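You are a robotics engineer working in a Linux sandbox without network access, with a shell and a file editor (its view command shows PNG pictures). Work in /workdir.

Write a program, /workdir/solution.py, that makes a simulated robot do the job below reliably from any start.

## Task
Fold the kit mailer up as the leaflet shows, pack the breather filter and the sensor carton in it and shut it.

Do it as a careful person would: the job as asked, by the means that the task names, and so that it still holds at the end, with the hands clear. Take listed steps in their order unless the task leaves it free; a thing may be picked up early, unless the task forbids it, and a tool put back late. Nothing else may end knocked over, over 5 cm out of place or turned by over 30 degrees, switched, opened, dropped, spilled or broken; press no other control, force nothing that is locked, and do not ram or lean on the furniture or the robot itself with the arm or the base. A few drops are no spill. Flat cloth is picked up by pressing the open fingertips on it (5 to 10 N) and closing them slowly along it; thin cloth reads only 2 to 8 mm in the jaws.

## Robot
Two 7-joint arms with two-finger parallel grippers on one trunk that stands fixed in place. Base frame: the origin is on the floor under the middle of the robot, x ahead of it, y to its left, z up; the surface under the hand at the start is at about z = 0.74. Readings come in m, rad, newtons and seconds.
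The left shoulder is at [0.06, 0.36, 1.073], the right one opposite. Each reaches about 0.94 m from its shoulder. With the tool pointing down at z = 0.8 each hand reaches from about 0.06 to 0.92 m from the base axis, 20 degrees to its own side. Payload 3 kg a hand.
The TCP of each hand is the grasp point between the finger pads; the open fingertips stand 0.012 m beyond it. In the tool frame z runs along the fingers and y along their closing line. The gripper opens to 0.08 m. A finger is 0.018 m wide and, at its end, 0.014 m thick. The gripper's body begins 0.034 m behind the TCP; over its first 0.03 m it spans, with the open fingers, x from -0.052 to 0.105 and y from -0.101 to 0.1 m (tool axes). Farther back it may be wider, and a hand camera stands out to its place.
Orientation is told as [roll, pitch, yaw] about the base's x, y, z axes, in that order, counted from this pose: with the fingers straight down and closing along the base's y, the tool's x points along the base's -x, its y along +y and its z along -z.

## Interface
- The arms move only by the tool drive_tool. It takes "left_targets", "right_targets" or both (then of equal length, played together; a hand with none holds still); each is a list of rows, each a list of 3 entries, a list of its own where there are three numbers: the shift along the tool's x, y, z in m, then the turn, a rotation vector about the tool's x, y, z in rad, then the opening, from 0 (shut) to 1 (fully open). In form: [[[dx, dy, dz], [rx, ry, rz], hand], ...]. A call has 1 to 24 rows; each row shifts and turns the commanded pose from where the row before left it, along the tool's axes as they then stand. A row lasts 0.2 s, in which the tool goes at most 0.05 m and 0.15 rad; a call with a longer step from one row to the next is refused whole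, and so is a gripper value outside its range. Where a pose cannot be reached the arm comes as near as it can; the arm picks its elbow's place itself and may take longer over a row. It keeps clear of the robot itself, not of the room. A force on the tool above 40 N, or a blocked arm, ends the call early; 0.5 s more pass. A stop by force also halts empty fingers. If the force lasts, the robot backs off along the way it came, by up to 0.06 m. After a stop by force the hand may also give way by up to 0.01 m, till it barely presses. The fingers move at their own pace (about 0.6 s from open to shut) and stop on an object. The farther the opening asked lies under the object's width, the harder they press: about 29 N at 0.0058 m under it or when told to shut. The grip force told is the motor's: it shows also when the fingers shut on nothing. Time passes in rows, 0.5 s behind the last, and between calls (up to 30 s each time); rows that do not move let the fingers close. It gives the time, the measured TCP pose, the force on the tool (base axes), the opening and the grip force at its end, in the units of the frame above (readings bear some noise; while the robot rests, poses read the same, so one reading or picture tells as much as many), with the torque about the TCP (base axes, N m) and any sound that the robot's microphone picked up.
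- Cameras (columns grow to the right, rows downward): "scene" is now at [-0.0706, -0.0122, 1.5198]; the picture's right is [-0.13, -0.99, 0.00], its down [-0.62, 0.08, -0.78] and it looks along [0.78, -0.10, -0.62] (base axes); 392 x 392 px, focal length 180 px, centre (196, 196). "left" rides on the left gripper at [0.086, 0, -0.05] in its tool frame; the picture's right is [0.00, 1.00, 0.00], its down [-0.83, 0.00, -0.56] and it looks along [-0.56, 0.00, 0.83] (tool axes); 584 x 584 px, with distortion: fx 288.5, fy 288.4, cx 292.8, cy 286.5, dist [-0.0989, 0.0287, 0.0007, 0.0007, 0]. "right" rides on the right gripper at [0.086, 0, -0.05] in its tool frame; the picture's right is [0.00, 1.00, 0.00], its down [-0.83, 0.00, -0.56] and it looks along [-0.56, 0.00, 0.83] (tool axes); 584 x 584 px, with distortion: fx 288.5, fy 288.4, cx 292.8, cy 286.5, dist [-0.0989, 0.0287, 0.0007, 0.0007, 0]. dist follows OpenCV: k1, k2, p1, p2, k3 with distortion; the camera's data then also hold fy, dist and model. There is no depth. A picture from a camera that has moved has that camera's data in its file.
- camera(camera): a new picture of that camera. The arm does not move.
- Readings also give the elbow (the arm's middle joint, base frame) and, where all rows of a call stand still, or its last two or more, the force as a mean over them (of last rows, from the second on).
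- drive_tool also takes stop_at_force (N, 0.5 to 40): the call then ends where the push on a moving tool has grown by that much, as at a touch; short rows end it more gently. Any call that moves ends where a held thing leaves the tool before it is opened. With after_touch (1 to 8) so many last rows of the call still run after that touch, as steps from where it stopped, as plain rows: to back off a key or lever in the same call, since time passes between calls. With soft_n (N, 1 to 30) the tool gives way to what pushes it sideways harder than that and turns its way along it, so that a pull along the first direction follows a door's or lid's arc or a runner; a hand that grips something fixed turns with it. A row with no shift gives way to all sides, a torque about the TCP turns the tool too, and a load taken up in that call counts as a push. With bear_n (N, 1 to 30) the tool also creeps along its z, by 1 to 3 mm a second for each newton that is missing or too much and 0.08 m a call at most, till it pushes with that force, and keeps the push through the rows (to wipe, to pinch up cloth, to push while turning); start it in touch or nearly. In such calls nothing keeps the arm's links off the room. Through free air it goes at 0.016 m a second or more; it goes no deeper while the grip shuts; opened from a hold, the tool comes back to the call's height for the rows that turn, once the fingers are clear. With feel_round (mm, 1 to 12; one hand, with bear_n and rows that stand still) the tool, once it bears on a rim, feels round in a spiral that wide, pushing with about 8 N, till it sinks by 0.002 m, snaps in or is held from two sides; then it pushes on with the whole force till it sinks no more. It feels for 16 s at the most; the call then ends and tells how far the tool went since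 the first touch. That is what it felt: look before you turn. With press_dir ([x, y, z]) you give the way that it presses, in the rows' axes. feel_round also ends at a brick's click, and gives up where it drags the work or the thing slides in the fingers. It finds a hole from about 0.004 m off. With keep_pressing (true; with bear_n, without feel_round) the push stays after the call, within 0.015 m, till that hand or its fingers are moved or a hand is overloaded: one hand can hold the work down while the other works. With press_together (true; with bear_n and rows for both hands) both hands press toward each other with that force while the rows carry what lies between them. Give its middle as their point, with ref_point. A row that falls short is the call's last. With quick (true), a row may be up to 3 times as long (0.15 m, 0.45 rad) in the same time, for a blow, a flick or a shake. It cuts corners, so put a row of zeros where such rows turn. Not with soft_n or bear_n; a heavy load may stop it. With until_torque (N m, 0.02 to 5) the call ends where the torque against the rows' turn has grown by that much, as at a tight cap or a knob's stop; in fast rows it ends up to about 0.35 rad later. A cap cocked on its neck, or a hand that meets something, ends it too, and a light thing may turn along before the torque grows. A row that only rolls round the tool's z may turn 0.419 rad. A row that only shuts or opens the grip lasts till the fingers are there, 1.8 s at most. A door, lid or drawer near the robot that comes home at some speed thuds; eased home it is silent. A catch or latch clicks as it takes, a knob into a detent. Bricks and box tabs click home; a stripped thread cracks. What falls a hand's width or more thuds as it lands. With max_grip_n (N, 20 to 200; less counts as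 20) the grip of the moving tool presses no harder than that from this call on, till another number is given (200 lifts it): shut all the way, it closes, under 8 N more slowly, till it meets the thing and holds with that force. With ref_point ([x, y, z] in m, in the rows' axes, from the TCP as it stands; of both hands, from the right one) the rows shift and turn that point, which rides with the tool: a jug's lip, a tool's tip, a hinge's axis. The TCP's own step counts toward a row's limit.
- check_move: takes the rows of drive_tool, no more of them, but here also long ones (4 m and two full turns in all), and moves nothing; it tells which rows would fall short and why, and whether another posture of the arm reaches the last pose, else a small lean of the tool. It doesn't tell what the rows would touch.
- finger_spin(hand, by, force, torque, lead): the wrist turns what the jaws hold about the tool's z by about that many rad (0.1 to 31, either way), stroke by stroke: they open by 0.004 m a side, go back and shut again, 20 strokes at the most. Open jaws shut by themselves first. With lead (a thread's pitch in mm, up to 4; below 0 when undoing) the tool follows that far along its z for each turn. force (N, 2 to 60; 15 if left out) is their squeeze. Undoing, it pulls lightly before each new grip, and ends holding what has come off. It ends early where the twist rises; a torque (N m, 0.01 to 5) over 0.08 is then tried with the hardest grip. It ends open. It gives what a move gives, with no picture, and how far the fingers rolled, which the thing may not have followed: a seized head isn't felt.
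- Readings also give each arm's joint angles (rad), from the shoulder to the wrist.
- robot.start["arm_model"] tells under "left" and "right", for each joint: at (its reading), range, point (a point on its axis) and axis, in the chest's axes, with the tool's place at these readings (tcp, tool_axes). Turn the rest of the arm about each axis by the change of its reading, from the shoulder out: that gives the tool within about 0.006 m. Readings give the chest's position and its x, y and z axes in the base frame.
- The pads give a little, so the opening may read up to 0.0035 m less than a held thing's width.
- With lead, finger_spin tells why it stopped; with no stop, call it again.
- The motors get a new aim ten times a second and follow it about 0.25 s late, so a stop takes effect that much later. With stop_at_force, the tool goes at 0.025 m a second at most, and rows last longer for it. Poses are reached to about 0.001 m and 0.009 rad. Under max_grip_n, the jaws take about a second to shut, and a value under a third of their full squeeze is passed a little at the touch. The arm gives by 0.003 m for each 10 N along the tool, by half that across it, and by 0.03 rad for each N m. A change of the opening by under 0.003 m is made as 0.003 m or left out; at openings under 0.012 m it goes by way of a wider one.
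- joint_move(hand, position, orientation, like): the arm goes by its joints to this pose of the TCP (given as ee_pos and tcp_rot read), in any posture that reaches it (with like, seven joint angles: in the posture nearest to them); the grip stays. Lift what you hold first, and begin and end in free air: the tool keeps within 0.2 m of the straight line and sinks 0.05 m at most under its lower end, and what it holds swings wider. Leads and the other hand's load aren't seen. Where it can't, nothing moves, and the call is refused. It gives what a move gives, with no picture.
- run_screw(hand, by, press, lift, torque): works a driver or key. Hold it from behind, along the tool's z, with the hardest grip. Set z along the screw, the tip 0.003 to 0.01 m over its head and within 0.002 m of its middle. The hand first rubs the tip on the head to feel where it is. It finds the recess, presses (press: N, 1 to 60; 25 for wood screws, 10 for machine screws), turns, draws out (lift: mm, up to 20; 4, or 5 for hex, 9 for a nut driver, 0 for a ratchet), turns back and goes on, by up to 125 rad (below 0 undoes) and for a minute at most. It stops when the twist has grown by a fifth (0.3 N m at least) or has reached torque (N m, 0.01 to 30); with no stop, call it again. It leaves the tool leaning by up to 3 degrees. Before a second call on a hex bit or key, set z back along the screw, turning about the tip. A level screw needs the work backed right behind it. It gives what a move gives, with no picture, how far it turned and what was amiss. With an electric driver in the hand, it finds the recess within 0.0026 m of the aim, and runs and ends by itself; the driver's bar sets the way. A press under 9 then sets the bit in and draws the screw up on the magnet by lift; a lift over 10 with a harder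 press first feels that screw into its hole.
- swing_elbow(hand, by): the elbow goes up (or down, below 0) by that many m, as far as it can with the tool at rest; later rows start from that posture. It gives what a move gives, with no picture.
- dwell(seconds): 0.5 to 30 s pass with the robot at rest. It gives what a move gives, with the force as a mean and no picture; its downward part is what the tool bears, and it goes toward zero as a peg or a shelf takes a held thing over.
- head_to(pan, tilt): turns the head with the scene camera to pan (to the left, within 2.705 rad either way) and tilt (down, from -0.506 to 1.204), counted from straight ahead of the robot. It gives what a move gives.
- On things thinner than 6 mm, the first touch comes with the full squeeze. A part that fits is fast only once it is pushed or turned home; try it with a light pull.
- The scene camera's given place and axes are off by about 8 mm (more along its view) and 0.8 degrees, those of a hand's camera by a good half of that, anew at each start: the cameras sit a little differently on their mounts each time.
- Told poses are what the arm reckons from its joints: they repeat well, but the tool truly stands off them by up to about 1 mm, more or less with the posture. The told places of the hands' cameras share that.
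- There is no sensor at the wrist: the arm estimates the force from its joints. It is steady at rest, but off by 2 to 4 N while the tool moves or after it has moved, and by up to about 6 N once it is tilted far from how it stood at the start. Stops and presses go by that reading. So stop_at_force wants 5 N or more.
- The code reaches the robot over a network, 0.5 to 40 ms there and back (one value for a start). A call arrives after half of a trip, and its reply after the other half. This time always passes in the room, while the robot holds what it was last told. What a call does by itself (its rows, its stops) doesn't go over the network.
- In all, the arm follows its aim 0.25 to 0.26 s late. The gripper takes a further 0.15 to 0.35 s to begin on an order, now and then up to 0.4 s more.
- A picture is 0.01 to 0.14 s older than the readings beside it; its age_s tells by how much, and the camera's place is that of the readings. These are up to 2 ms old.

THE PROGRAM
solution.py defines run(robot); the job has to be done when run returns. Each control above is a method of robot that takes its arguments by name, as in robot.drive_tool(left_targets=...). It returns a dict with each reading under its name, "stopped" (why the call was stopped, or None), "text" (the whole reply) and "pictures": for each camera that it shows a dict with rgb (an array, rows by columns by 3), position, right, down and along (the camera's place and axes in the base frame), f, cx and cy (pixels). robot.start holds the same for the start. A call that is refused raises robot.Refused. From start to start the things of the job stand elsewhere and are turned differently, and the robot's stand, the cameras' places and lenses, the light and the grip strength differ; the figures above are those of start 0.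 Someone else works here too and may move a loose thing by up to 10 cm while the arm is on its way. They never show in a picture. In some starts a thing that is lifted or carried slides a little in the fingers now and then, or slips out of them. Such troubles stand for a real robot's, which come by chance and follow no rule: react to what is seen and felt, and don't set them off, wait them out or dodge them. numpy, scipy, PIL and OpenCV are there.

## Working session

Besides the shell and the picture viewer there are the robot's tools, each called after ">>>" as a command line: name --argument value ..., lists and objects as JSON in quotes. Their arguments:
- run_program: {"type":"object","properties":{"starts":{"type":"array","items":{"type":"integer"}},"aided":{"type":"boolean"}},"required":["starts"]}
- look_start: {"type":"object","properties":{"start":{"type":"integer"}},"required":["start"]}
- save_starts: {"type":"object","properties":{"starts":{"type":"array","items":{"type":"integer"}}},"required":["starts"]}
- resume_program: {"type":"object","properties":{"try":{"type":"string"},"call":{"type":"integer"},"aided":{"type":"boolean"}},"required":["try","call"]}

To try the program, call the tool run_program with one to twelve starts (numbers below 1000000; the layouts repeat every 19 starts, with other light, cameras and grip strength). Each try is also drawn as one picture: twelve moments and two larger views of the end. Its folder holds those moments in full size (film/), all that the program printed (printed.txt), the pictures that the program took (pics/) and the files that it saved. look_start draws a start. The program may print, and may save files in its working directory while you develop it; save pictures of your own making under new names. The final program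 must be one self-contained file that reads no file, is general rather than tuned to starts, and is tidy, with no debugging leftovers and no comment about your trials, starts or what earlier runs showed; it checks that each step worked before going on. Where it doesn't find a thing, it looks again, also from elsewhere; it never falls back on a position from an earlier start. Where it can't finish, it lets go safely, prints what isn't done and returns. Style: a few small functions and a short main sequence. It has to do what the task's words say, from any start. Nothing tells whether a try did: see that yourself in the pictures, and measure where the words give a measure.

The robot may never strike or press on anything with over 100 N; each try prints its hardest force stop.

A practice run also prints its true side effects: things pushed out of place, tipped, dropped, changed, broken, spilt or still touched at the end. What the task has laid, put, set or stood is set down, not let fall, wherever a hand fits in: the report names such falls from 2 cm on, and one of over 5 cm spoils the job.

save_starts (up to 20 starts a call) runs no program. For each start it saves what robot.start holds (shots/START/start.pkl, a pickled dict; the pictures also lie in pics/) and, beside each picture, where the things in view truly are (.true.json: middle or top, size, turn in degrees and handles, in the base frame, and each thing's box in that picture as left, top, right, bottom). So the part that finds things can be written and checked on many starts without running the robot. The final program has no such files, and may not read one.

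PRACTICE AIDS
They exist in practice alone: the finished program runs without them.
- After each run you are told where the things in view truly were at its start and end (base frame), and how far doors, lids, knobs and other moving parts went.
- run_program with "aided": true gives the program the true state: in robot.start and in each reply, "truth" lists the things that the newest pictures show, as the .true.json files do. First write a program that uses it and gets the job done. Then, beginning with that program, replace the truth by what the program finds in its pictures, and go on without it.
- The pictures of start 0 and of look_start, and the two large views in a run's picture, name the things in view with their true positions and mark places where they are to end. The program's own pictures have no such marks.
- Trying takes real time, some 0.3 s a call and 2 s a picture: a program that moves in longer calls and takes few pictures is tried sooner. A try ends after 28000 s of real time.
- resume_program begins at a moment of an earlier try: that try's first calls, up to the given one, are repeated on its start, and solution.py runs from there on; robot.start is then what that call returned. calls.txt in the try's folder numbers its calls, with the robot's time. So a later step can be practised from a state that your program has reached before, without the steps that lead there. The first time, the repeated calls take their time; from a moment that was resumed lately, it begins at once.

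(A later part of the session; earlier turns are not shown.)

View /tmp/b.png

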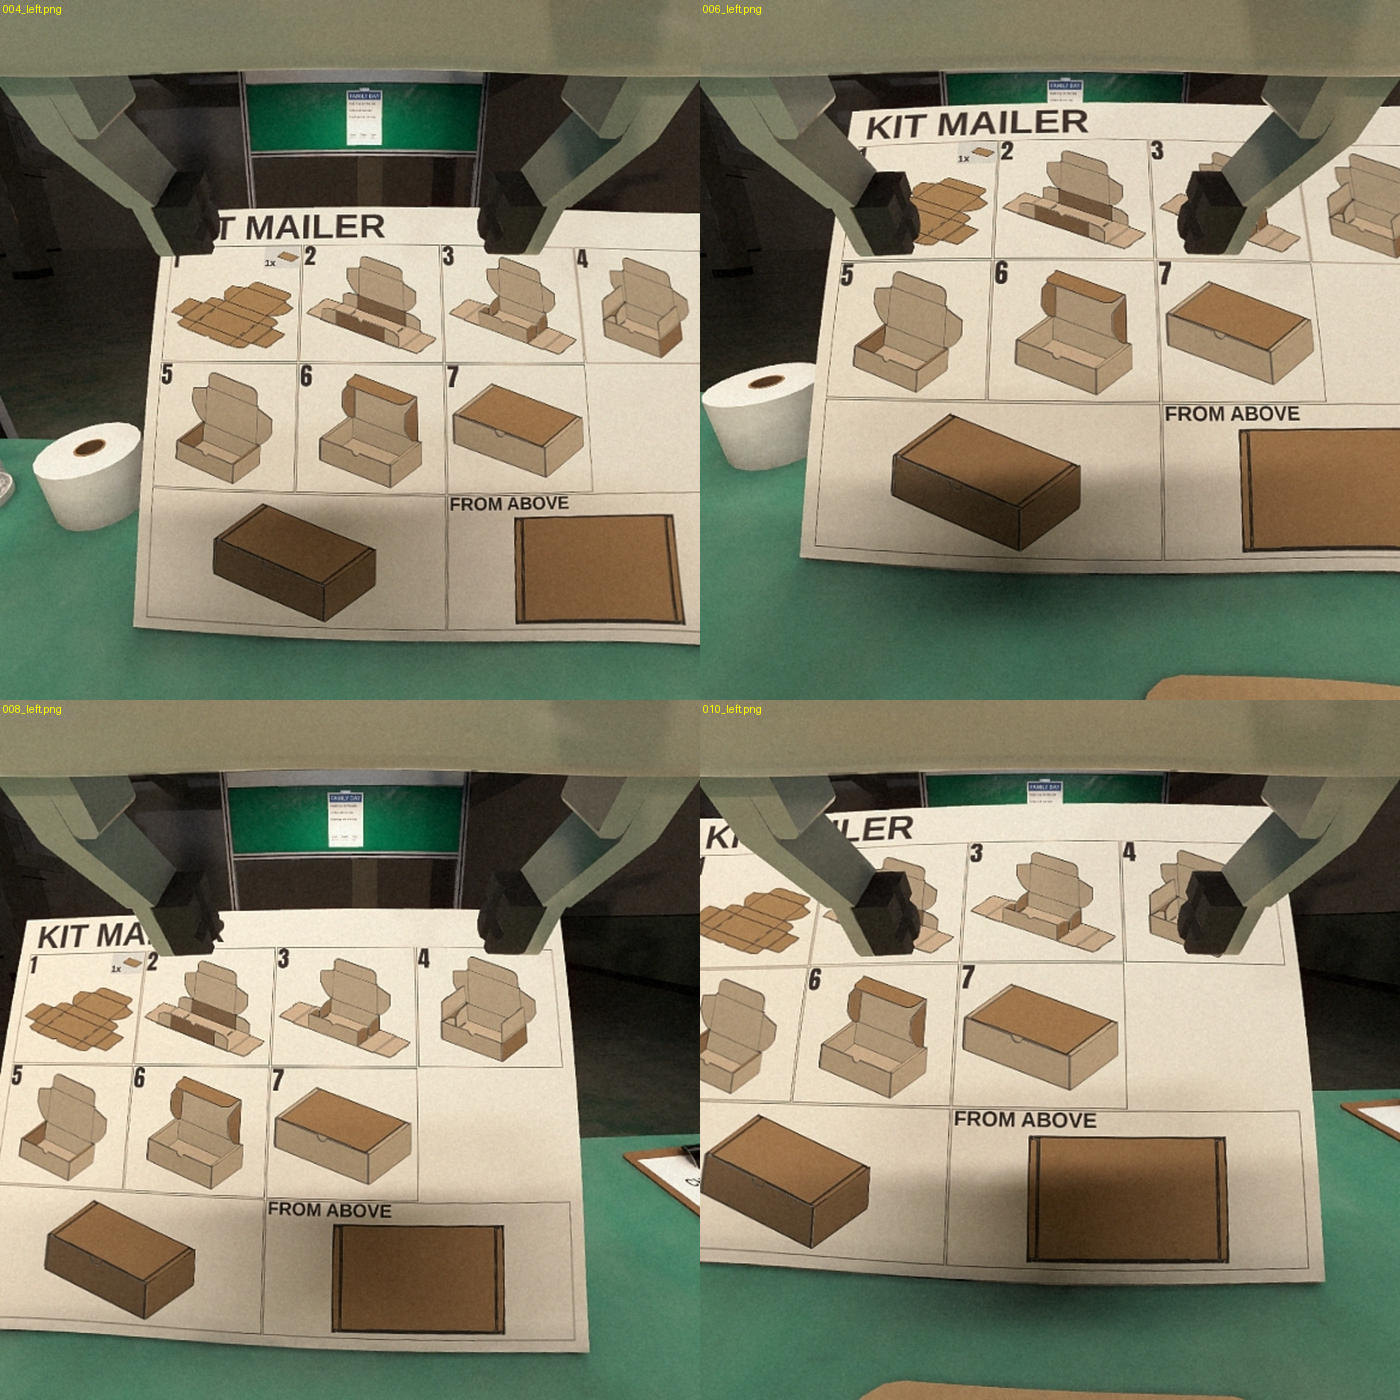

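View /tmp/a.png

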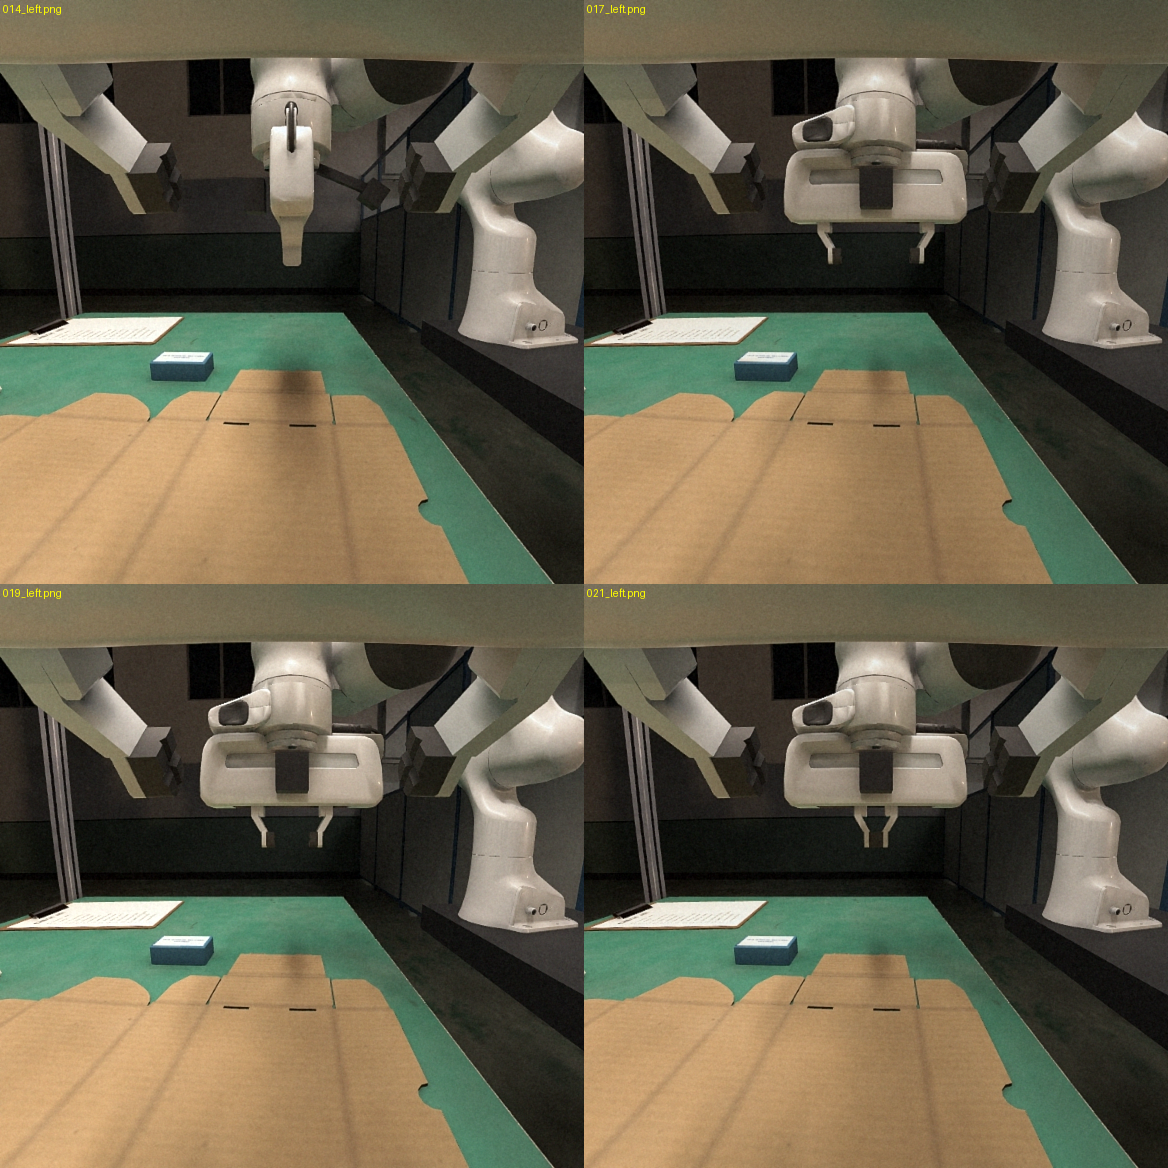

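```bash
cd /workdir; cat > dev/geo.py <<'EOF'
import json,numpy as np,cv2,glob
from collections import defaultdict
acc=defaultdict(list)
for i in range(19):
    T={}
    for c in ['scene','left','right']:
        for t in json.load(open(f'shots/{i}/pics/000_{c}.true.json'))['things']: T[t['name']]=t
    m=T['kit mailer']; th=np.radians(m['yaw']+90)
    if 'kit mailer left inner wall' in T and 'kit mailer right inner wall' in T:
        d=np.array(T['kit mailer left inner wall']['centre'])-T['kit mailer right inner wall']['centre']; th=np.arctan2(-d[0],d[1])
    R=np.array([[np.cos(th),-np.sin(th),0],[np.sin(th),np.cos(th),0],[0,0,1]])
    for n,t in T.items():
        if 'pivot' in t:
            acc[n].append(np.r_[R.T@(np.array(t['pivot'])-m['centre']),R.T@(np.array(t['centre'])-m['centre']), R.T@(np.array(t.get('handles',[t['centre']])[0])-m['centre'])])
        elif n not in('kit mailer','breather filter','sensor carton','kit mailer inside'): print(i,t)
for n in sorted(acc): print(n,len(acc[n]),np.round(np.mean(acc[n],0)*1000,1),np.round(np.std(acc[n],0).max()*1000,1))
def proj(c,P):
    Q=P-np.array(c['position']); x=Q@c['right'];y=Q@c['down'];z=Q@c['along']
    x=x/z;y=y/z
    if 'dist' in c:
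        k1,k2,p1,p2,k3=c['dist'];r=x*x+y*y;s=1+k1*r+k2*r*r
        x,y=x*s+2*p1*x*y+p2*(r+2*x*x),y*s+p1*(r+2*y*y)+2*p2*x*y
    return c['f']*x+c['cx'],c.get('fy',c['f'])*y+c['cy']
out=[]
for n in ['009_left','011_left','014_left']:
    c=json.load(open(f'runs/002_start0/pics/{n}.json')); im=cv2.imread(f'runs/002_start0/pics/{n}.png')
    X,Y=np.meshgrid(np.arange(340,-160,-0.5),np.arange(260,-260,-0.5),indexing='ij')
    th=np.radians(-3)
    P=np.stack([0.53+(X*np.cos(th)-Y*np.sin(th))/1e3,0.05+(X*np.sin(th)+Y*np.cos(th))/1e3,0*X+0.743],-1)
    u,v=proj(c,P)
    o=cv2.remap(im,u.astype('f4'),v.astype('f4'),cv2.INTER_CUBIC)
    for x in range(-150,340,50): cv2.line(o,(0,(340-x)*2),(15,(340-x)*2),(0,255,255)); cv2.putText(o,str(x),(16,(340-x)*2+4),0,0.4,(0,255,255))
    for y in range(-250,260,50): cv2.line(o,((260-y)*2,0),((260-y)*2,15),(0,255,255)); cv2.putText(o,str(y),((260-y)*2-10,28),0,0.4,(0,255,255))
    out.append(o)
cv2.imwrite('/tmp/a.png',np.hstack([out[0],out[1][:,:560]]));cv2.imwrite('/tmp/b.png',out[2])
EOF
python3 dev/geo.py; pip list 2>/dev/null | head -30
```

```text
7 {'name': 'leaflet', 'centre': [0.844, 0.006, 0.873], 'size': [0.42, 0.193, 0.265], 'yaw': -89.0, 'tilt': 0, 'foot_top_z': [0.74, 1.005], 'box': [304, 288, 594, 494]}
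17 {'name': 'label roll', 'centre': [0.93, 0.31, 0.77], 'size': [0.09, 0.088, 0.06], 'yaw': -90.0, 'tilt': 0, 'foot_top_z': [0.74, 0.8]}
18 {'name': 'clipboard', 'centre': [0.94, -0.36, 0.749], 'size': [0.228, 0.32, 0.018], 'yaw': -85.0, 'tilt': 0, 'foot_top_z': [0.74, 0.758], 'box': [79, 291, 272, 434]}
kit mailer back wall 14 [66.4 -0.2  0.  98.1 -0.3  0.  98.1 -0.3  0. ] 0.6
kit mailer front wall 8 [-66.5  -0.    0.  -97.7  -0.1   0.  -97.7  -0.1   0. ] 0.6
kit mailer left back ear 15 [ 98.8 104.7   0.   96.9 134.6   0.   92.9 159.2   0. ] 0.6
kit mailer left front ear 9 [-98.8 105.    0.  -96.6 135.    0.  -92.7 159.4   0. ] 0.5
kit mailer left inner wall 14 [  0.  178.1   0.    0.  209.    0.   -0.  232.2   0. ] 0.7
kit mailer left lid wing 13 [192.9  96.5   0.  196.2 120.1   0.  210.6 142.5   0. ] 0.7
kit mailer left outer wall 11 [ 1.000e-01  1.083e+02  0.000e+00 -0.000e+00  1.400e+02  0.000e+00
 -0.000e+00  1.400e+02  0.000e+00] 0.5
kit mailer left wall top 11 [-1.000e-01  1.712e+02  0.000e+00  1.000e-01  1.749e+02  0.000e+00
  1.000e-01  1.749e+02  0.000e+00] 0.6
kit mailer lid 12 [129.4  -0.4   0.  194.4  -0.4   0.  194.4  -0.4   0. ] 0.9
kit mailer right back ear 17 [  98.4 -105.1    0.    96.5 -135.1    0.    92.5 -159.5    0. ] 0.8
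kit mailer right front ear 13 [ -98.9 -104.9    0.   -97.  -134.6    0.   -93.  -159.3    0. ] 0.6
kit mailer right inner wall 16 [-3.000e-01 -1.783e+02  0.000e+00 -1.000e-01 -2.093e+02  0.000e+00
 -4.000e-01 -2.325e+02  0.000e+00] 0.7
kit mailer right lid wing 16 [ 192.5  -97.2    0.   195.8 -120.8    0.   210.1 -143.3    0. ] 0.8
kit mailer right outer wall 16 [-2.000e-01 -1.083e+02  0.000e+00 -1.000e-01 -1.400e+02  0.000e+00
 -1.000e-01 -1.400e+02  0.000e+00] 0.5
kit mailer right wall top 17 [  -0.2 -171.3    0.    -0.2 -174.9    0.    -0.2 -174.9    0. ] 0.5
kit mailer tuck flap 8 [259.   -0.6   0.  287.3  -0.9   0.  307.2  -1.    0. ] 1.2
```

View /tmp/a.png

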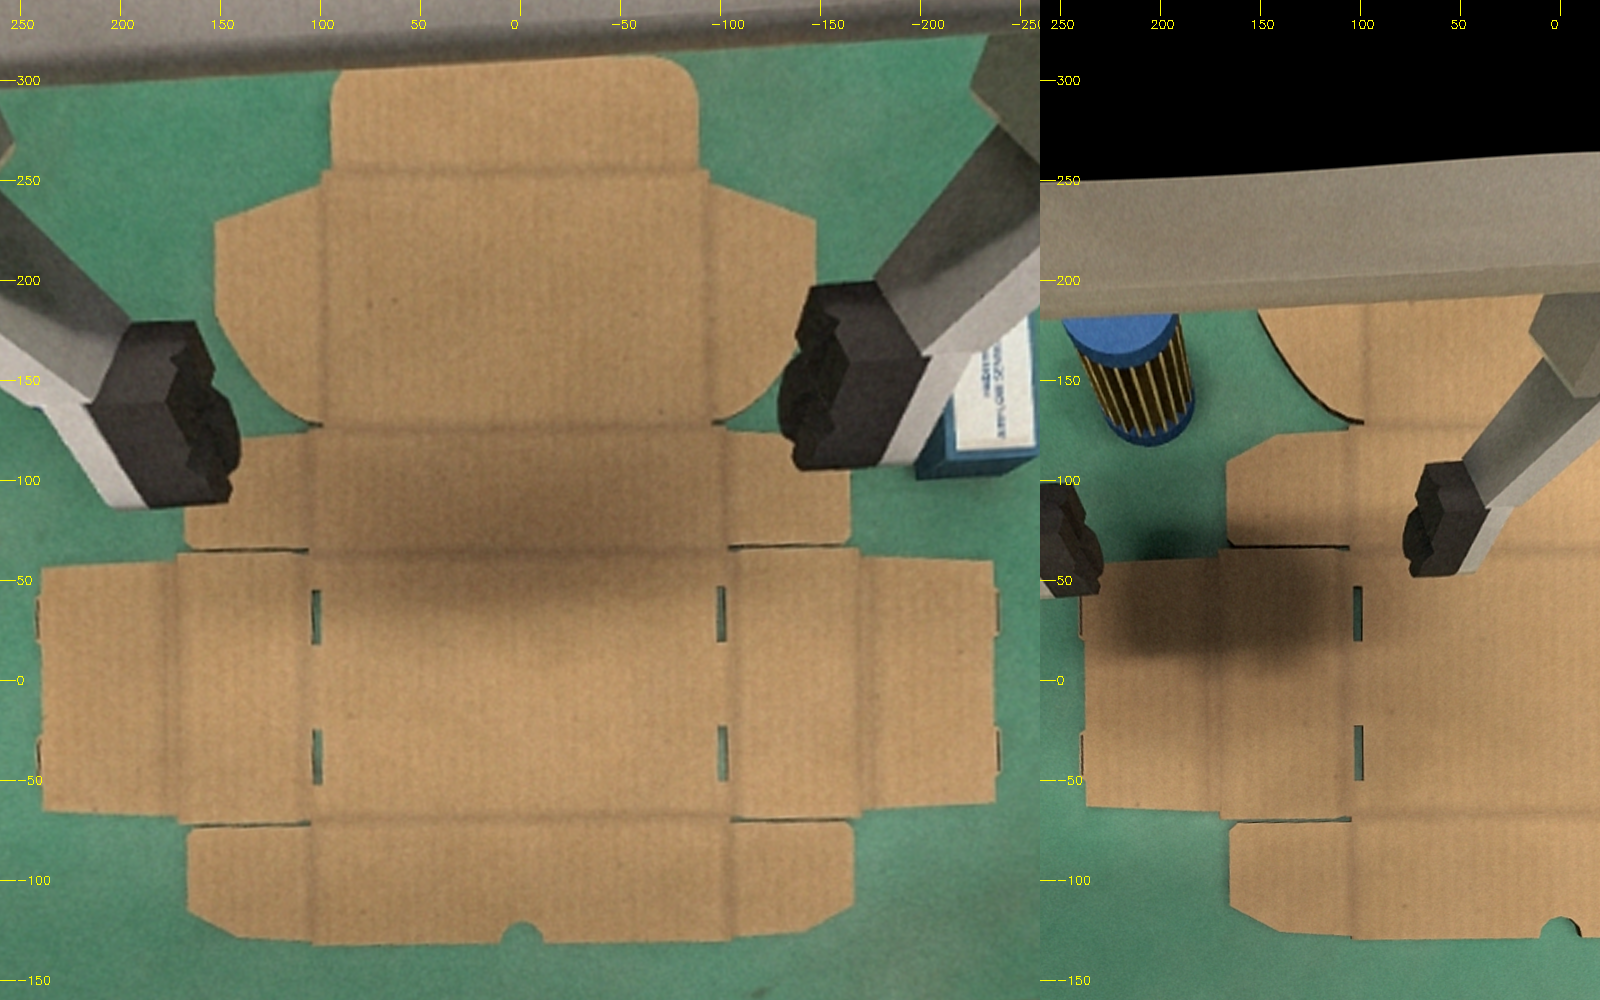

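View /tmp/b.png

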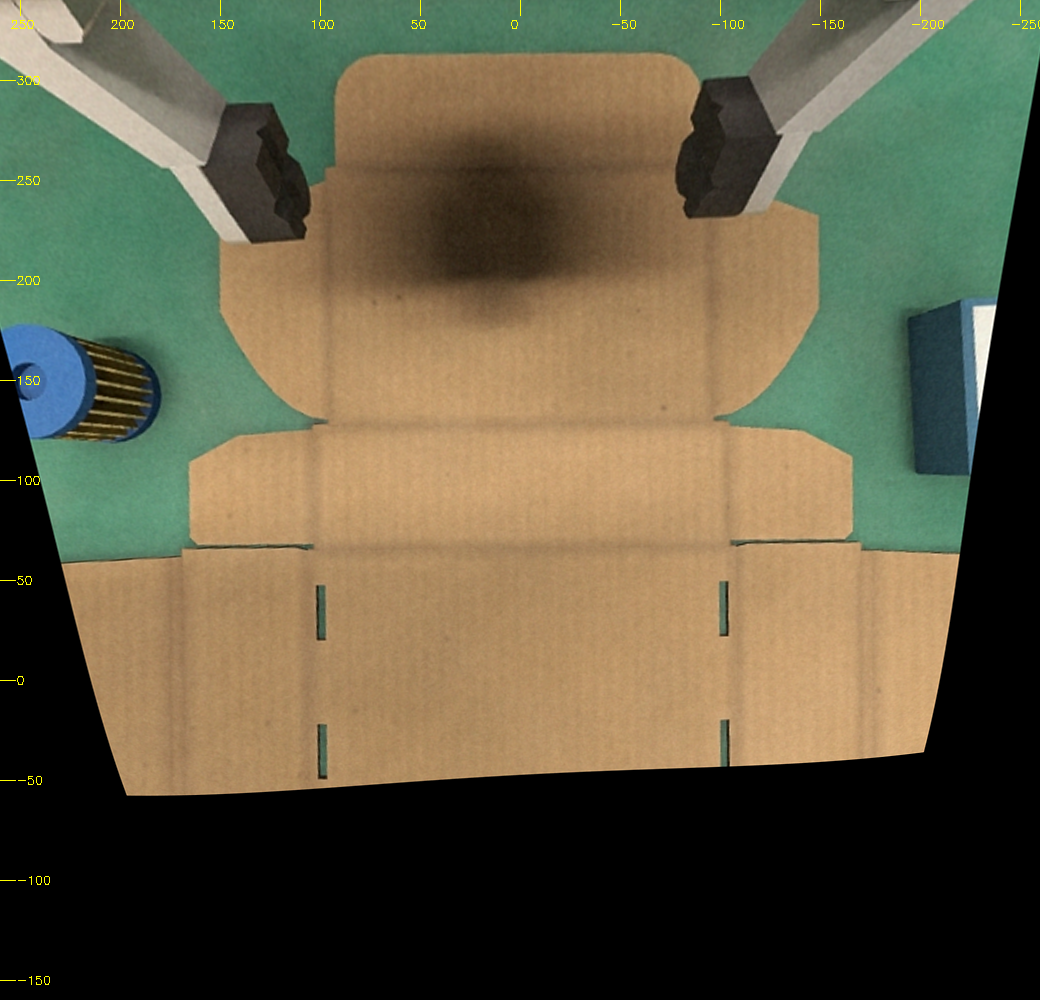

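```bash
cd /workdir; cat > dev/base.py <<'EOF'
import numpy as np, cv2
from scipy.spatial.transform import Rotation as Rot

DOWN = np.diag([-1.0, 1.0, -1.0])
TABLE = 0.74
def Rx(a): return Rot.from_euler('x', a, degrees=True).as_matrix()
def Ry(a): return Rot.from_euler('y', a, degrees=True).as_matrix()
def Rz(a): return Rot.from_euler('z', a, degrees=True).as_matrix()
def rpy_to_R(rpy): return Rot.from_euler('xyz', rpy).as_matrix() @ DOWN
def V(*a): return np.array(a, float)
def sind(a): return np.sin(np.radians(a))
def cosd(a): return np.cos(np.radians(a))

class Bot:
    """poses in box frame (mm), of a point 'tip' given in tool frame"""
    def __init__(s, robot):
        s.r = robot
        s.last = robot.start
        s.p = {}; s.R = {}; s.g = {}
        for h in ('left', 'right'):
            s.sync(h)
            s.g[h] = min(1.0, s.last[h + '_gripper_width'] / 0.08)
        s.o = V(0, 0, TABLE); s.B = np.eye(3)
    def frame(s, x, y, th):
        s.o = V(x, y, TABLE); s.B = Rz(th)
    def sync(s, h):
        s.p[h] = np.array(s.last[h + '_ee_pos']); s.R[h] = rpy_to_R(s.last[h + '_tcp_rot'])
    def pose(s, p, R, g=None, tip=(0, 0, 12)):
        Rw = s.B @ R
        return (s.o + s.B @ V(*p) / 1e3 - Rw @ V(*tip) / 1e3, Rw, g)
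    def where(s, h, tip=(0, 0, 12)):
        p = np.array(s.last[h + '_ee_pos']); R = rpy_to_R(s.last[h + '_tcp_rot'])
        return s.B.T @ (p + R @ V(*tip) / 1e3 - s.o) * 1e3
    def rows(s, h, p, R, g, n):
        out = []
        p0, R0 = s.p[h], s.R[h]
        rv = Rot.from_matrix(R0.T @ R).as_rotvec() / n
        Rk = R0
        for k in range(n):
            out.append([(Rk.T @ (p - p0) / n).tolist(), rv.tolist(), g])
            Rk = Rk @ Rot.from_rotvec(rv).as_matrix()
        s.p[h], s.R[h], s.g[h] = np.array(p, float), R, g
        return out
    def path(s, step=40, turn=0.13, opts={}, **tg):
        tg = {h: (v if isinstance(v, list) else [v]) for h, v in tg.items()}
        N = max(len(v) for v in tg.values())
        rows = {h + '_targets': [] for h in tg}
        for k in range(N):
            n = 1; T = {}
            for h, v in tg.items():
                p, R, g = v[min(k, len(v) - 1)]
                p = s.p[h] if p is None else p
                R = s.R[h] if R is None else R
                g = s.g[h] if g is None else g
                T[h] = (p, R, g)
                n = max(n, int(np.ceil(np.linalg.norm(p - s.p[h]) * 1e3 / step - 1e-6)), int(np.ceil(Rot.from_matrix(s.R[h].T @ R).magnitude() / turn - 1e-6)))
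            for h in T: rows[h + '_targets'] += s.rows(h, *T[h], n)
        n = len(next(iter(rows.values())))
        for i in range(0, n, 24):
            s.last = s.r.drive_tool(**{k: v[i:i + 24] for k, v in rows.items()}, **opts)
            if s.last['stopped']:
                print('stopped', s.last['stopped'])
                for h in tg: s.sync(h)
                break
        for h in tg:
            e = np.linalg.norm(np.array(s.last[h + '_ee_pos']) - s.p[h])
            if e > 0.006: print('off', h, round(e * 1e3, 1), [l for l in s.last['text'].split('\n') if ':' not in l[:28]])
        return s.last
    def snap(s, *cams):
        for c in cams: s.last = s.r.camera(camera=c) | {k: v for k, v in s.last.items() if k not in ('truth', 'pictures')}
    def show(s, tag='', hands=('left', 'right')):
        T = s.last.get('truth') or []
        if isinstance(T, dict): T = T['things']
        ab = lambda n: ''.join(w[0] for w in n.split()[2:]) if n != 'kit mailer lid' else 'lid'
        m = [t for t in T if t['name'] == 'kit mailer']
        txt = ' '.join(sorted(f"{ab(t['name'])}={t['now']:.0f}" for t in T if 'now' in t and abs(t['now']) > 0.6))
        if m:
            c = s.B.T @ (V(*m[0]['centre']) - s.o) * 1e3
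            txt += f" | box {c.round(0)} {m[0]['yaw']} t{m[0]['tilt']}"
        for h in hands:
            txt += f" | {h[0]} {s.where(h).round(1)} F{(s.B.T @ s.last[h + '_wrist_force']).round(1)}"
        extra = [l for l in s.last['text'].split('\n') if 'sound' in l.lower() or 'heard' in l.lower() or 'click' in l.lower()]
        print(tag, txt, *extra)

L0 = Rz(-90) @ DOWN
R0 = Rz(90) @ DOWN
EOF
cat > dev/e2.py <<'EOF'
def run(robot):
    b = Bot(robot); b.frame(0.53, 0.05, -2.8)
    P = b.pose
    RR = Rx(20) @ R0
    b.path(left=P((-140, 60, 100), L0, 0), right=P((10, -60, 100), RR, 0))
    b.path(left=P((-150, 60, 6), L0, 0), right=P((10, -60, 12), RR, 0))
    b.snap('scene'); b.show('above')
    for z in (2, 1, 0, -1, -2):
        b.path(left=P((-150, 60, z), L0), right=P((10, -60, z + 5), RR)); b.show(f'z{z}')
    b.path(left=P((-150, 60, 0), L0))
    for x in (-146, -145, -144, -143, -142, -141):
        b.path(left=P((x, 60, 0), L0)); b.show(f'x{x}')
    for a in (3, 6, 10, 15, 20, 30, 45, 60):
        b.path(step=5, left=P((-66.4 - 61.5 * cosd(a) - 13, 60, 61.5 * sind(a)), L0)); b.show(f'a{a}')
    b.snap('left', 'right', 'scene'); b.show()
EOF
cat dev/base.py dev/e2.py > solution.py
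```

```text
(no output)
```

>>> run_program --starts '[0]' --aided true

```text
start 0: the program ran to its end; ended at 21 s after 26 calls; force stops 2, the hardest at 41 N; side effects: sk box is still touched; picture: runs/004_start0/film.png
truly, at the start (base frame, m): kit mailer middle [0.53, 0.05, 0.741], turned -93.0 degrees; breather filter middle [0.686, 0.25, 0.76], turned 163.0 degrees; kit mailer inside top [0.534, 0.05, 0.743], turned -93.0 degrees; sensor carton middle [0.662, -0.178, 0.754], turned 0.0 degrees; kit mailer right back ear middle [0.62, -0.089, 0.741], turned to 0.0 degrees (shut 90.0, open 0.0); kit mailer right inner wall middle [0.519, -0.159, 0.741], turned to 0.0 degrees (shut 90.0, open 0.0); kit mailer right wall top middle [0.521, -0.124, 0.741], turned to 0.0 degrees (shut 90.0, open 0.0); kit mailer right lid wing middle [0.72, -0.08, 0.741], turned to 0.0 degrees (shut 90.0, open 0.0); kit mailer right outer wall middle [0.523, -0.09, 0.741], turned to 0.0 degrees (shut 90.0, open 0.0); kit mailer left front ear middle [0.44, 0.19, 0.741], turned to -0.0 degrees (shut 90.0, open 0.0); kit mailer left outer wall middle [0.537, 0.19, 0.741], turned to 0.0 degrees (shut 90.0, open 0.0); kit mailer left wall top middle [0.538, 0.225, 0.741], turned to 0.0 degrees (shut 90.0, open 0.0); kit mailer left inner wall middle [0.54, 0.259, 0.741], turned to 0.0 degrees (shut 90.0, open 0.0); kit mailer back wall middle [0.628, 0.045, 0.741], turned to -0.0 degrees (shut 90.0, open 0.0); kit mailer right front ear middle [0.426, -0.08, 0.741], turned to -0.0 degrees (shut 90.0, open 0.0); kit mailer lid middle [0.724, 0.041, 0.741], turned to -0.0 degrees (shut 90.0, open 0.0)
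truly, at the end (base frame, m): kit mailer middle [0.534, 0.05, 0.742], turned -93.0 degrees; breather filter middle [0.686, 0.25, 0.76], turned 163.0 degrees; kit mailer inside top [0.538, 0.05, 0.743], turned -93.0 degrees; sensor carton middle [0.662, -0.178, 0.754], turned 0.0 degrees; kit mailer right outer wall middle [0.527, -0.09, 0.742], turned to 0.0 degrees (shut 90.0, open 0.0); kit mailer front wall middle [0.436, 0.055, 0.742], turned to 0.3 degrees (shut 90.0, open 0.0); kit mailer left front ear middle [0.445, 0.19, 0.742], turned to 0.0 degrees (shut 90.0, open 0.0); kit mailer right wall top middle [0.525, -0.125, 0.742], turned to 0.0 degrees (shut 90.0, open 0.0); kit mailer back wall middle [0.632, 0.044, 0.741], turned to -0.0 degrees (shut 90.0, open 0.0); kit mailer right back ear middle [0.623, -0.09, 0.742], turned to 0.0 degrees (shut 90.0, open 0.0); kit mailer right front ear middle [0.43, -0.08, 0.742], turned to 0.0 degrees (shut 90.0, open 0.0); kit mailer right inner wall middle [0.523, -0.159, 0.742], turned to -0.0 degrees (shut 90.0, open 0.0); kit mailer left outer wall middle [0.542, 0.19, 0.742], turned to 0.0 degrees (shut 90.0, open 0.0); kit mailer left wall top middle [0.544, 0.224, 0.742], turned to 0.0 degrees (shut 90.0, open 0.0); kit mailer right lid wing middle [0.723, -0.081, 0.742], turned to 0.0 degrees (shut 90.0, open 0.0); kit mailer left inner wall middle [0.545, 0.259, 0.742], turned to 0.0 degrees (shut 90.0, open 0.0)
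truly, parts that move: kit mailer right back ear turns from 90 (shut) to 0 (open) degrees: 0 at the start, 0 to 0 on the way, 0 at the end; kit mailer right inner wall turns from 90 (shut) to 0 (open) degrees: 0 at the start, 0 to 0 on the way, -0 at the end; kit mailer right wall top turns from 90 (shut) to 0 (open) degrees: 0 at the start, 0 to 0 on the way, 0 at the end; kit mailer right lid wing turns from 90 (shut) to 0 (open) degrees: 0 at the start, 0 to 0 on the way, 0 at the end; kit mailer right outer wall turns from 90 (shut) to 0 (open) degrees: 0 at the start, 0 to 0 on the way, 0 at the end; kit mailer left front ear turns from 90 (shut) to 0 (open) degrees: -0 at the start, -0 to -0 on the way, 0 at the end; kit mailer left outer wall turns from 90 (shut) to 0 (open) degrees: 0 at the start, 0 to 0 on the way, 0 at the end; kit mailer left wall top turns from 90 (shut) to 0 (open) degrees: 0 at the start, 0 to 0 on the way, 0 at the end
 10.4 -59.7   6.4] F[-1.2  0.4  3. ]
z0  | box [0. 0. 1.] -93.0 t0 | l [-149.6   60.6    0.4] F[0.6 0.1 2.3] | r [ 10.5 -59.8   6.4] F[-0.6  0.9  2.6]
z-1  | box [0. 0. 1.] -93.0 t0 | l [-149.6   60.6    0.4] F[-0.3  1.3  5.9] | r [ 10.5 -59.8   6.3] F[-1.4  0.3  4.8]
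z-2  | box [0. 0. 1.] -93.0 t0 | l [-149.6   60.6    0.4] F[-0.7  1.8  8.5] | r [ 10.5 -59.8   6.3] F[-2.2 -0.1  7.2]
stopped stopped in row 1 (left hand): the force on the tool passed its limit at 41 N (the readings are from after the stop); the commanded pose is now the measured one
x-146  | box [2. 0. 2.] -93.0 t0 | l [-147.4   60.2    0.4] F[-0.4 -0.4 -0.1] | r [ 10.4 -60.    6.5] F[-0.6  1.2  1. ]
x-145  | box [2. 0. 1.] -93.0 t0 | l [-145.3   60.4    0.4] F[-2.6  1.8  6.1] | r [ 10.4 -59.8   6.4] F[-0.7  1.4  1.2]
x-144  | box [2. 0. 1.] -93.0 t0 | l [-144.4   60.3    0.5] F[-1.3  1.1  3.7] | r [ 10.5 -59.9   6.5] F[-0.6  1.2  1. ]
x-143  | box [2. 0. 2.] -93.0 t0 | l [-144.2   60.4    0.5] F[-2.5  0.9  3.5] | r [ 10.5 -59.8   6.4] F[-0.5  1.1  1.2]
stopped stopped in row 1 (left hand): the force on the tool passed its limit at 40 N (the readings are from after the stop); the commanded pose is now the measured one
x-142  | box [2. 0. 2.] -93.0 t0 | l [-143.5   60.4    0.6] F[ 0.4 -0.6 -1.2] | r [ 10.4 -59.9   6.5] F[-0.8  1.2  0.9]
x-141  | box [3. 0. 2.] -93.0 t0 | l [-141.2   60.1    0.3] F[-2.4  0.1  2.1] | r [ 10.5 -59.8   6.4] F[-0.7  0.9  1.5]
a3  | box [4. 0. 1.] -93.0 t0 | l [-139.9   59.8    2.5] F[-0.8 -0.4 -1.2] | r [ 10.6 -59.8   6.4] F[-0.5  1.1  1.2]
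a6  | box [4. 0. 1.] -93.0 t0 | l [-140.    59.8    6. ] F[-0.2 -0.2 -0.6] | r [ 10.4 -59.8   6.4] F[-0.6  1.2  1.1]
a10  | box [4. 0. 1.] -93.0 t0 | l [-138.9   59.8   10.9] F[ 0.5 -0.6 -0.7] | r [ 10.4 -59.8   6.4] F[-0.7  1.3  1.1]
a15  | box [4. 0. 1.] -93.0 t0 | l [-138.    59.7   15.8] F[ 0.1 -0.2 -0.3] | r [ 10.5 -59.8   6.4] F[-0.7  1.   1.4]
a20  | box [4. 0. 1.] -93.0 t0 | l [-136.6   59.5   20.8] F[ 0.1 -0.6 -0.6] | r [ 10.5 -59.8   6.4] F[-0.5  1.2  0.9]
a30  | box [4. 0. 1.] -93.0 t0 | l [-132.2   59.4   30.6] F[ 0.8 -1.6 -0.7] | r [ 10.4 -59.8   6.4] F[-1.1  0.7  2. ]
a45  | box [4. 0. 1.] -93.0 t0 | l [-122.4   59.5   43.7] F[ 0.2 -0.2 -1. ] | r [ 10.6 -59.8   6.4] F[-0.9  0.8  1.9]
a60  | box [4. 0. 2.] -93.0 t0 | l [-109.8   59.5   52.8] F[-0.3  0.9 -0.2] | r [ 10.5 -59.8   6.5] F[-0.7  1.   1.6]
  | box [4. 0. 2.] -93.0 t0 | l [-109.8   59.5   52.8] F[-0.3  0.9 -0.2] | r [ 10.5 -59.8   6.5] F[-0.7  1.   1.6]
```

```bash
cd /workdir; cat > dev/e2.py <<'EOF'
def run(robot):
    b = Bot(robot); b.frame(0.53, 0.05, -2.8)
    P = b.pose
    RR = Rx(20) @ R0
    b.path(left=P((-140, 60, 100), L0, 0), right=P((10, -60, 100), RR, 0))
    b.path(left=P((-150, 60, 6), L0, 0), right=P((10, -60, 12), RR, 0))
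    b.snap('scene')
    b.path(step=1, left=P((-150, 60, 0.7), L0), right=P((10, -60, 2), RR)); b.show()
    for x in (-146, -144, -143, -142):
        b.path(step=1, left=P((x, 60, 0.7), L0)); b.show(f'x{x}')
    for a in (1, 2, 3, 6, 10, 15, 20, 30, 45):
        b.path(step=2, left=P((-66.4 - 62 * cosd(a) - 13.5, 60, 0.7 + 62 * sind(a)), L0)); b.show(f'a{a}')
    b.snap('left', 'right', 'scene'); b.show()
EOF
cat dev/base.py dev/e2.py > solution.py
```

```text
(no output)
```

>>> run_program --starts '[0]' --aided true

```text
start 0: the program ran to its end; ended at 21 s after 20 calls; force stops 0; side effects: sk box is still touched; picture: runs/005_start0/film.png
truly, at the start (base frame, m): kit mailer middle [0.53, 0.05, 0.741], turned -93.0 degrees; breather filter middle [0.686, 0.25, 0.76], turned 163.0 degrees; kit mailer inside top [0.534, 0.05, 0.743], turned -93.0 degrees; sensor carton middle [0.662, -0.178, 0.754], turned 0.0 degrees; kit mailer right back ear middle [0.62, -0.089, 0.741], turned to 0.0 degrees (shut 90.0, open 0.0); kit mailer right inner wall middle [0.519, -0.159, 0.741], turned to 0.0 degrees (shut 90.0, open 0.0); kit mailer right wall top middle [0.521, -0.124, 0.741], turned to 0.0 degrees (shut 90.0, open 0.0); kit mailer right lid wing middle [0.72, -0.08, 0.741], turned to 0.0 degrees (shut 90.0, open 0.0); kit mailer right outer wall middle [0.523, -0.09, 0.741], turned to 0.0 degrees (shut 90.0, open 0.0); kit mailer left front ear middle [0.44, 0.19, 0.741], turned to -0.0 degrees (shut 90.0, open 0.0); kit mailer left outer wall middle [0.537, 0.19, 0.741], turned to 0.0 degrees (shut 90.0, open 0.0); kit mailer left wall top middle [0.538, 0.225, 0.741], turned to 0.0 degrees (shut 90.0, open 0.0); kit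 mailer left inner wall middle [0.54, 0.259, 0.741], turned to 0.0 degrees (shut 90.0, open 0.0); kit mailer back wall middle [0.628, 0.045, 0.741], turned to -0.0 degrees (shut 90.0, open 0.0); kit mailer right front ear middle [0.426, -0.08, 0.741], turned to -0.0 degrees (shut 90.0, open 0.0); kit mailer lid middle [0.724, 0.041, 0.741], turned to -0.0 degrees (shut 90.0, open 0.0)
truly, at the end (base frame, m): kit mailer middle [0.531, 0.051, 0.741], turned -93.0 degrees; breather filter middle [0.686, 0.25, 0.76], turned 163.0 degrees; kit mailer inside top [0.535, 0.05, 0.743], turned -93.0 degrees; sensor carton middle [0.662, -0.178, 0.754], turned 0.0 degrees; kit mailer right outer wall middle [0.523, -0.089, 0.742], turned to 0.0 degrees (shut 90.0, open 0.0); kit mailer front wall middle [0.433, 0.056, 0.742], turned to 1.3 degrees (shut 90.0, open 0.0); kit mailer left front ear middle [0.442, 0.191, 0.742], turned to 0.0 degrees (shut 90.0, open 0.0); kit mailer back wall middle [0.629, 0.045, 0.741], turned to 0.0 degrees (shut 90.0, open 0.0); kit mailer right back ear middle [0.62, -0.089, 0.742], turned to 0.0 degrees (shut 90.0, open 0.0); kit mailer right wall top middle [0.521, -0.124, 0.742], turned to -0.0 degrees (shut 90.0, open 0.0); kit mailer right front ear middle [0.427, -0.079, 0.742], turned to 0.0 degrees (shut 90.0, open 0.0); kit mailer right inner wall middle [0.519, -0.158, 0.742], turned to -0.0 degrees (shut 90.0, open 0.0); kit mailer left outer wall middle [0.538, 0.19, 0.741], turned to -0.0 degrees (shut 90.0, open 0.0); kit mailer left wall top middle [0.54, 0.225, 0.741], turned to -0.0 degrees (shut 90.0, open 0.0); kit mailer right lid wing middle [0.72, -0.08, 0.742], turned to 0.0 degrees (shut 90.0, open 0.0); kit mailer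 lid middle [0.725, 0.04, 0.741], turned to -0.0 degrees (shut 90.0, open 0.0)
truly, parts that move: kit mailer right back ear turns from 90 (shut) to 0 (open) degrees: 0 at the start, 0 to 0 on the way, 0 at the end; kit mailer right inner wall turns from 90 (shut) to 0 (open) degrees: 0 at the start, 0 to 0 on the way, -0 at the end; kit mailer right wall top turns from 90 (shut) to 0 (open) degrees: 0 at the start, 0 to 0 on the way, -0 at the end; kit mailer right lid wing turns from 90 (shut) to 0 (open) degrees: 0 at the start, 0 to 0 on the way, 0 at the end; kit mailer right outer wall turns from 90 (shut) to 0 (open) degrees: 0 at the start, 0 to 0 on the way, 0 at the end; kit mailer left front ear turns from 90 (shut) to 0 (open) degrees: -0 at the start, -0 to -0 on the way, 0 at the end; kit mailer left outer wall turns from 90 (shut) to 0 (open) degrees: 0 at the start, 0 to 0 on the way, -0 at the end; kit mailer left wall top turns from 90 (shut) to 0 (open) degrees: 0 at the start, 0 to 0 on the way, -0 at the end
  | box [-0.  1.  1.] -93.0 t0 | l [-150.    60.6    0.6] F[ 0.4 -0.2  1. ] | r [ 11.6 -59.2   6.3] F[-0.1 -0.8 10.2]
x-146  | box [-0.  1.  1.] -93.0 t0 | l [-145.8   60.2    0.7] F[-0.3 -0.2  1.2] | r [ 11.6 -59.2   6.3] F[ 0.2 -0.6  9.6]
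x-144  | box [-0.  1.  1.] -93.0 t0 | l [-144.    59.9    0.7] F[-0.5 -0.1  0.8] | r [ 11.6 -59.2   6.3] F[ 0.2 -0.6  9.5]
x-143  | box [-0.  1.  1.] -93.0 t0 | l [-143.1   59.6    0.9] F[-0.4 -0.1  1.1] | r [ 11.6 -59.2   6.3] F[ 0.3 -0.6  9.5]
x-142  | box [-0.  1.  1.] -93.0 t0 | l [-142.8   59.7    0.8] F[-2.6  0.5  1.3] | r [ 11.6 -59.1   6.3] F[ 0.5 -0.6  9.2]
a1 fw=1 | box [-0.  1.  1.] -93.0 t0 | l [-142.3   60.     1.7] F[-3.2  0.9  0.3] | r [ 11.7 -59.2   6.3] F[ 1.1 -0.1  8.7]
a2 fw=2 | box [1. 1. 1.] -93.0 t0 | l [-141.6   60.3    2.4] F[-3.   1.2 -0.3] | r [ 11.9 -59.1   6.3] F[ 1.2 -0.3  9. ]
a3 fw=2 | box [1. 1. 1.] -93.0 t0 | l [-141.7   60.7    3.4] F[-1.1 -0.5 -0.1] | r [ 11.9 -59.1   6.3] F[ 1.  -0.4  9.2]
a6 fw=1 | box [1. 1. 1.] -93.0 t0 | l [-141.8   60.4    7.4] F[-0.4 -0.2 -1. ] | r [ 11.9 -59.1   6.3] F[ 1.5 -0.1  8.7]
a10 fw=1 | box [1. 1. 1.] -93.0 t0 | l [-140.8   60.5   11.5] F[-0.2 -0.2  0. ] | r [ 11.9 -59.1   6.3] F[ 1.2 -0.2  9. ]
a15 fw=1 | box [1. 1. 1.] -93.0 t0 | l [-139.5   59.9   16.7] F[ 0.4 -0.1 -0.5] | r [ 11.9 -59.1   6.3] F[ 1.2 -0.2  9.1]
a20 fw=1 | box [1. 1. 1.] -93.0 t0 | l [-138.3   59.8   22.3] F[-0.1 -0.3 -0.8] | r [ 11.9 -59.1   6.3] F[1.2 0.2 9. ]
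a30 fw=1 | box [1. 1. 1.] -93.0 t0 | l [-133.7   60.4   30.9] F[ 0.7 -0.9 -1.3] | r [ 11.9 -59.1   6.3] F[ 1.1 -0.2  9.1]
a45 fw=1 | box [1. 1. 1.] -93.0 t0 | l [-122.8   59.9   44.1] F[-0.4  0.9 -0.6] | r [ 11.9 -59.1   6.3] F[ 1.2 -0.3  9. ]
 fw=1 | box [1. 1. 1.] -93.0 t0 | l [-122.8   59.9   44.1] F[-0.4  0.9 -0.6] | r [ 11.9 -59.1   6.3] F[ 1.2 -0.3  9. ]
```

```bash
cd /workdir; cat > dev/e2.py <<'EOF'
def run(robot):
    b = Bot(robot); b.frame(0.53, 0.05, -2.8)
    P = b.pose
    RR = Rx(20) @ R0
    b.path(left=P((-140, 60, 100), L0, 0), right=P((10, -60, 100), RR, 0))
    b.path(left=P((-150, 60, 6), L0, 0), right=P((10, -60, 12), RR, 0))
    b.snap('scene')
    b.path(step=1, left=P((-150, 60, 0.7), L0), right=P((10, -60, -2), RR)); b.show()
    for x in (-143, -141.5, -140.5):
        b.path(step=1, left=P((x, 60, 0.7), L0)); b.show(f'x{x}')
    for a in (1, 2, 3, 6, 10, 15, 20, 30, 45):
        b.path(step=2, left=P((-66.4 - 60 * cosd(a) - 13.5, 60, 0.7 + 60 * sind(a)), L0)); b.show(f'a{a}')
    b.snap('left', 'right', 'scene'); b.show()
EOF
cat dev/base.py dev/e2.py > solution.py
```

```text
(no output)
```

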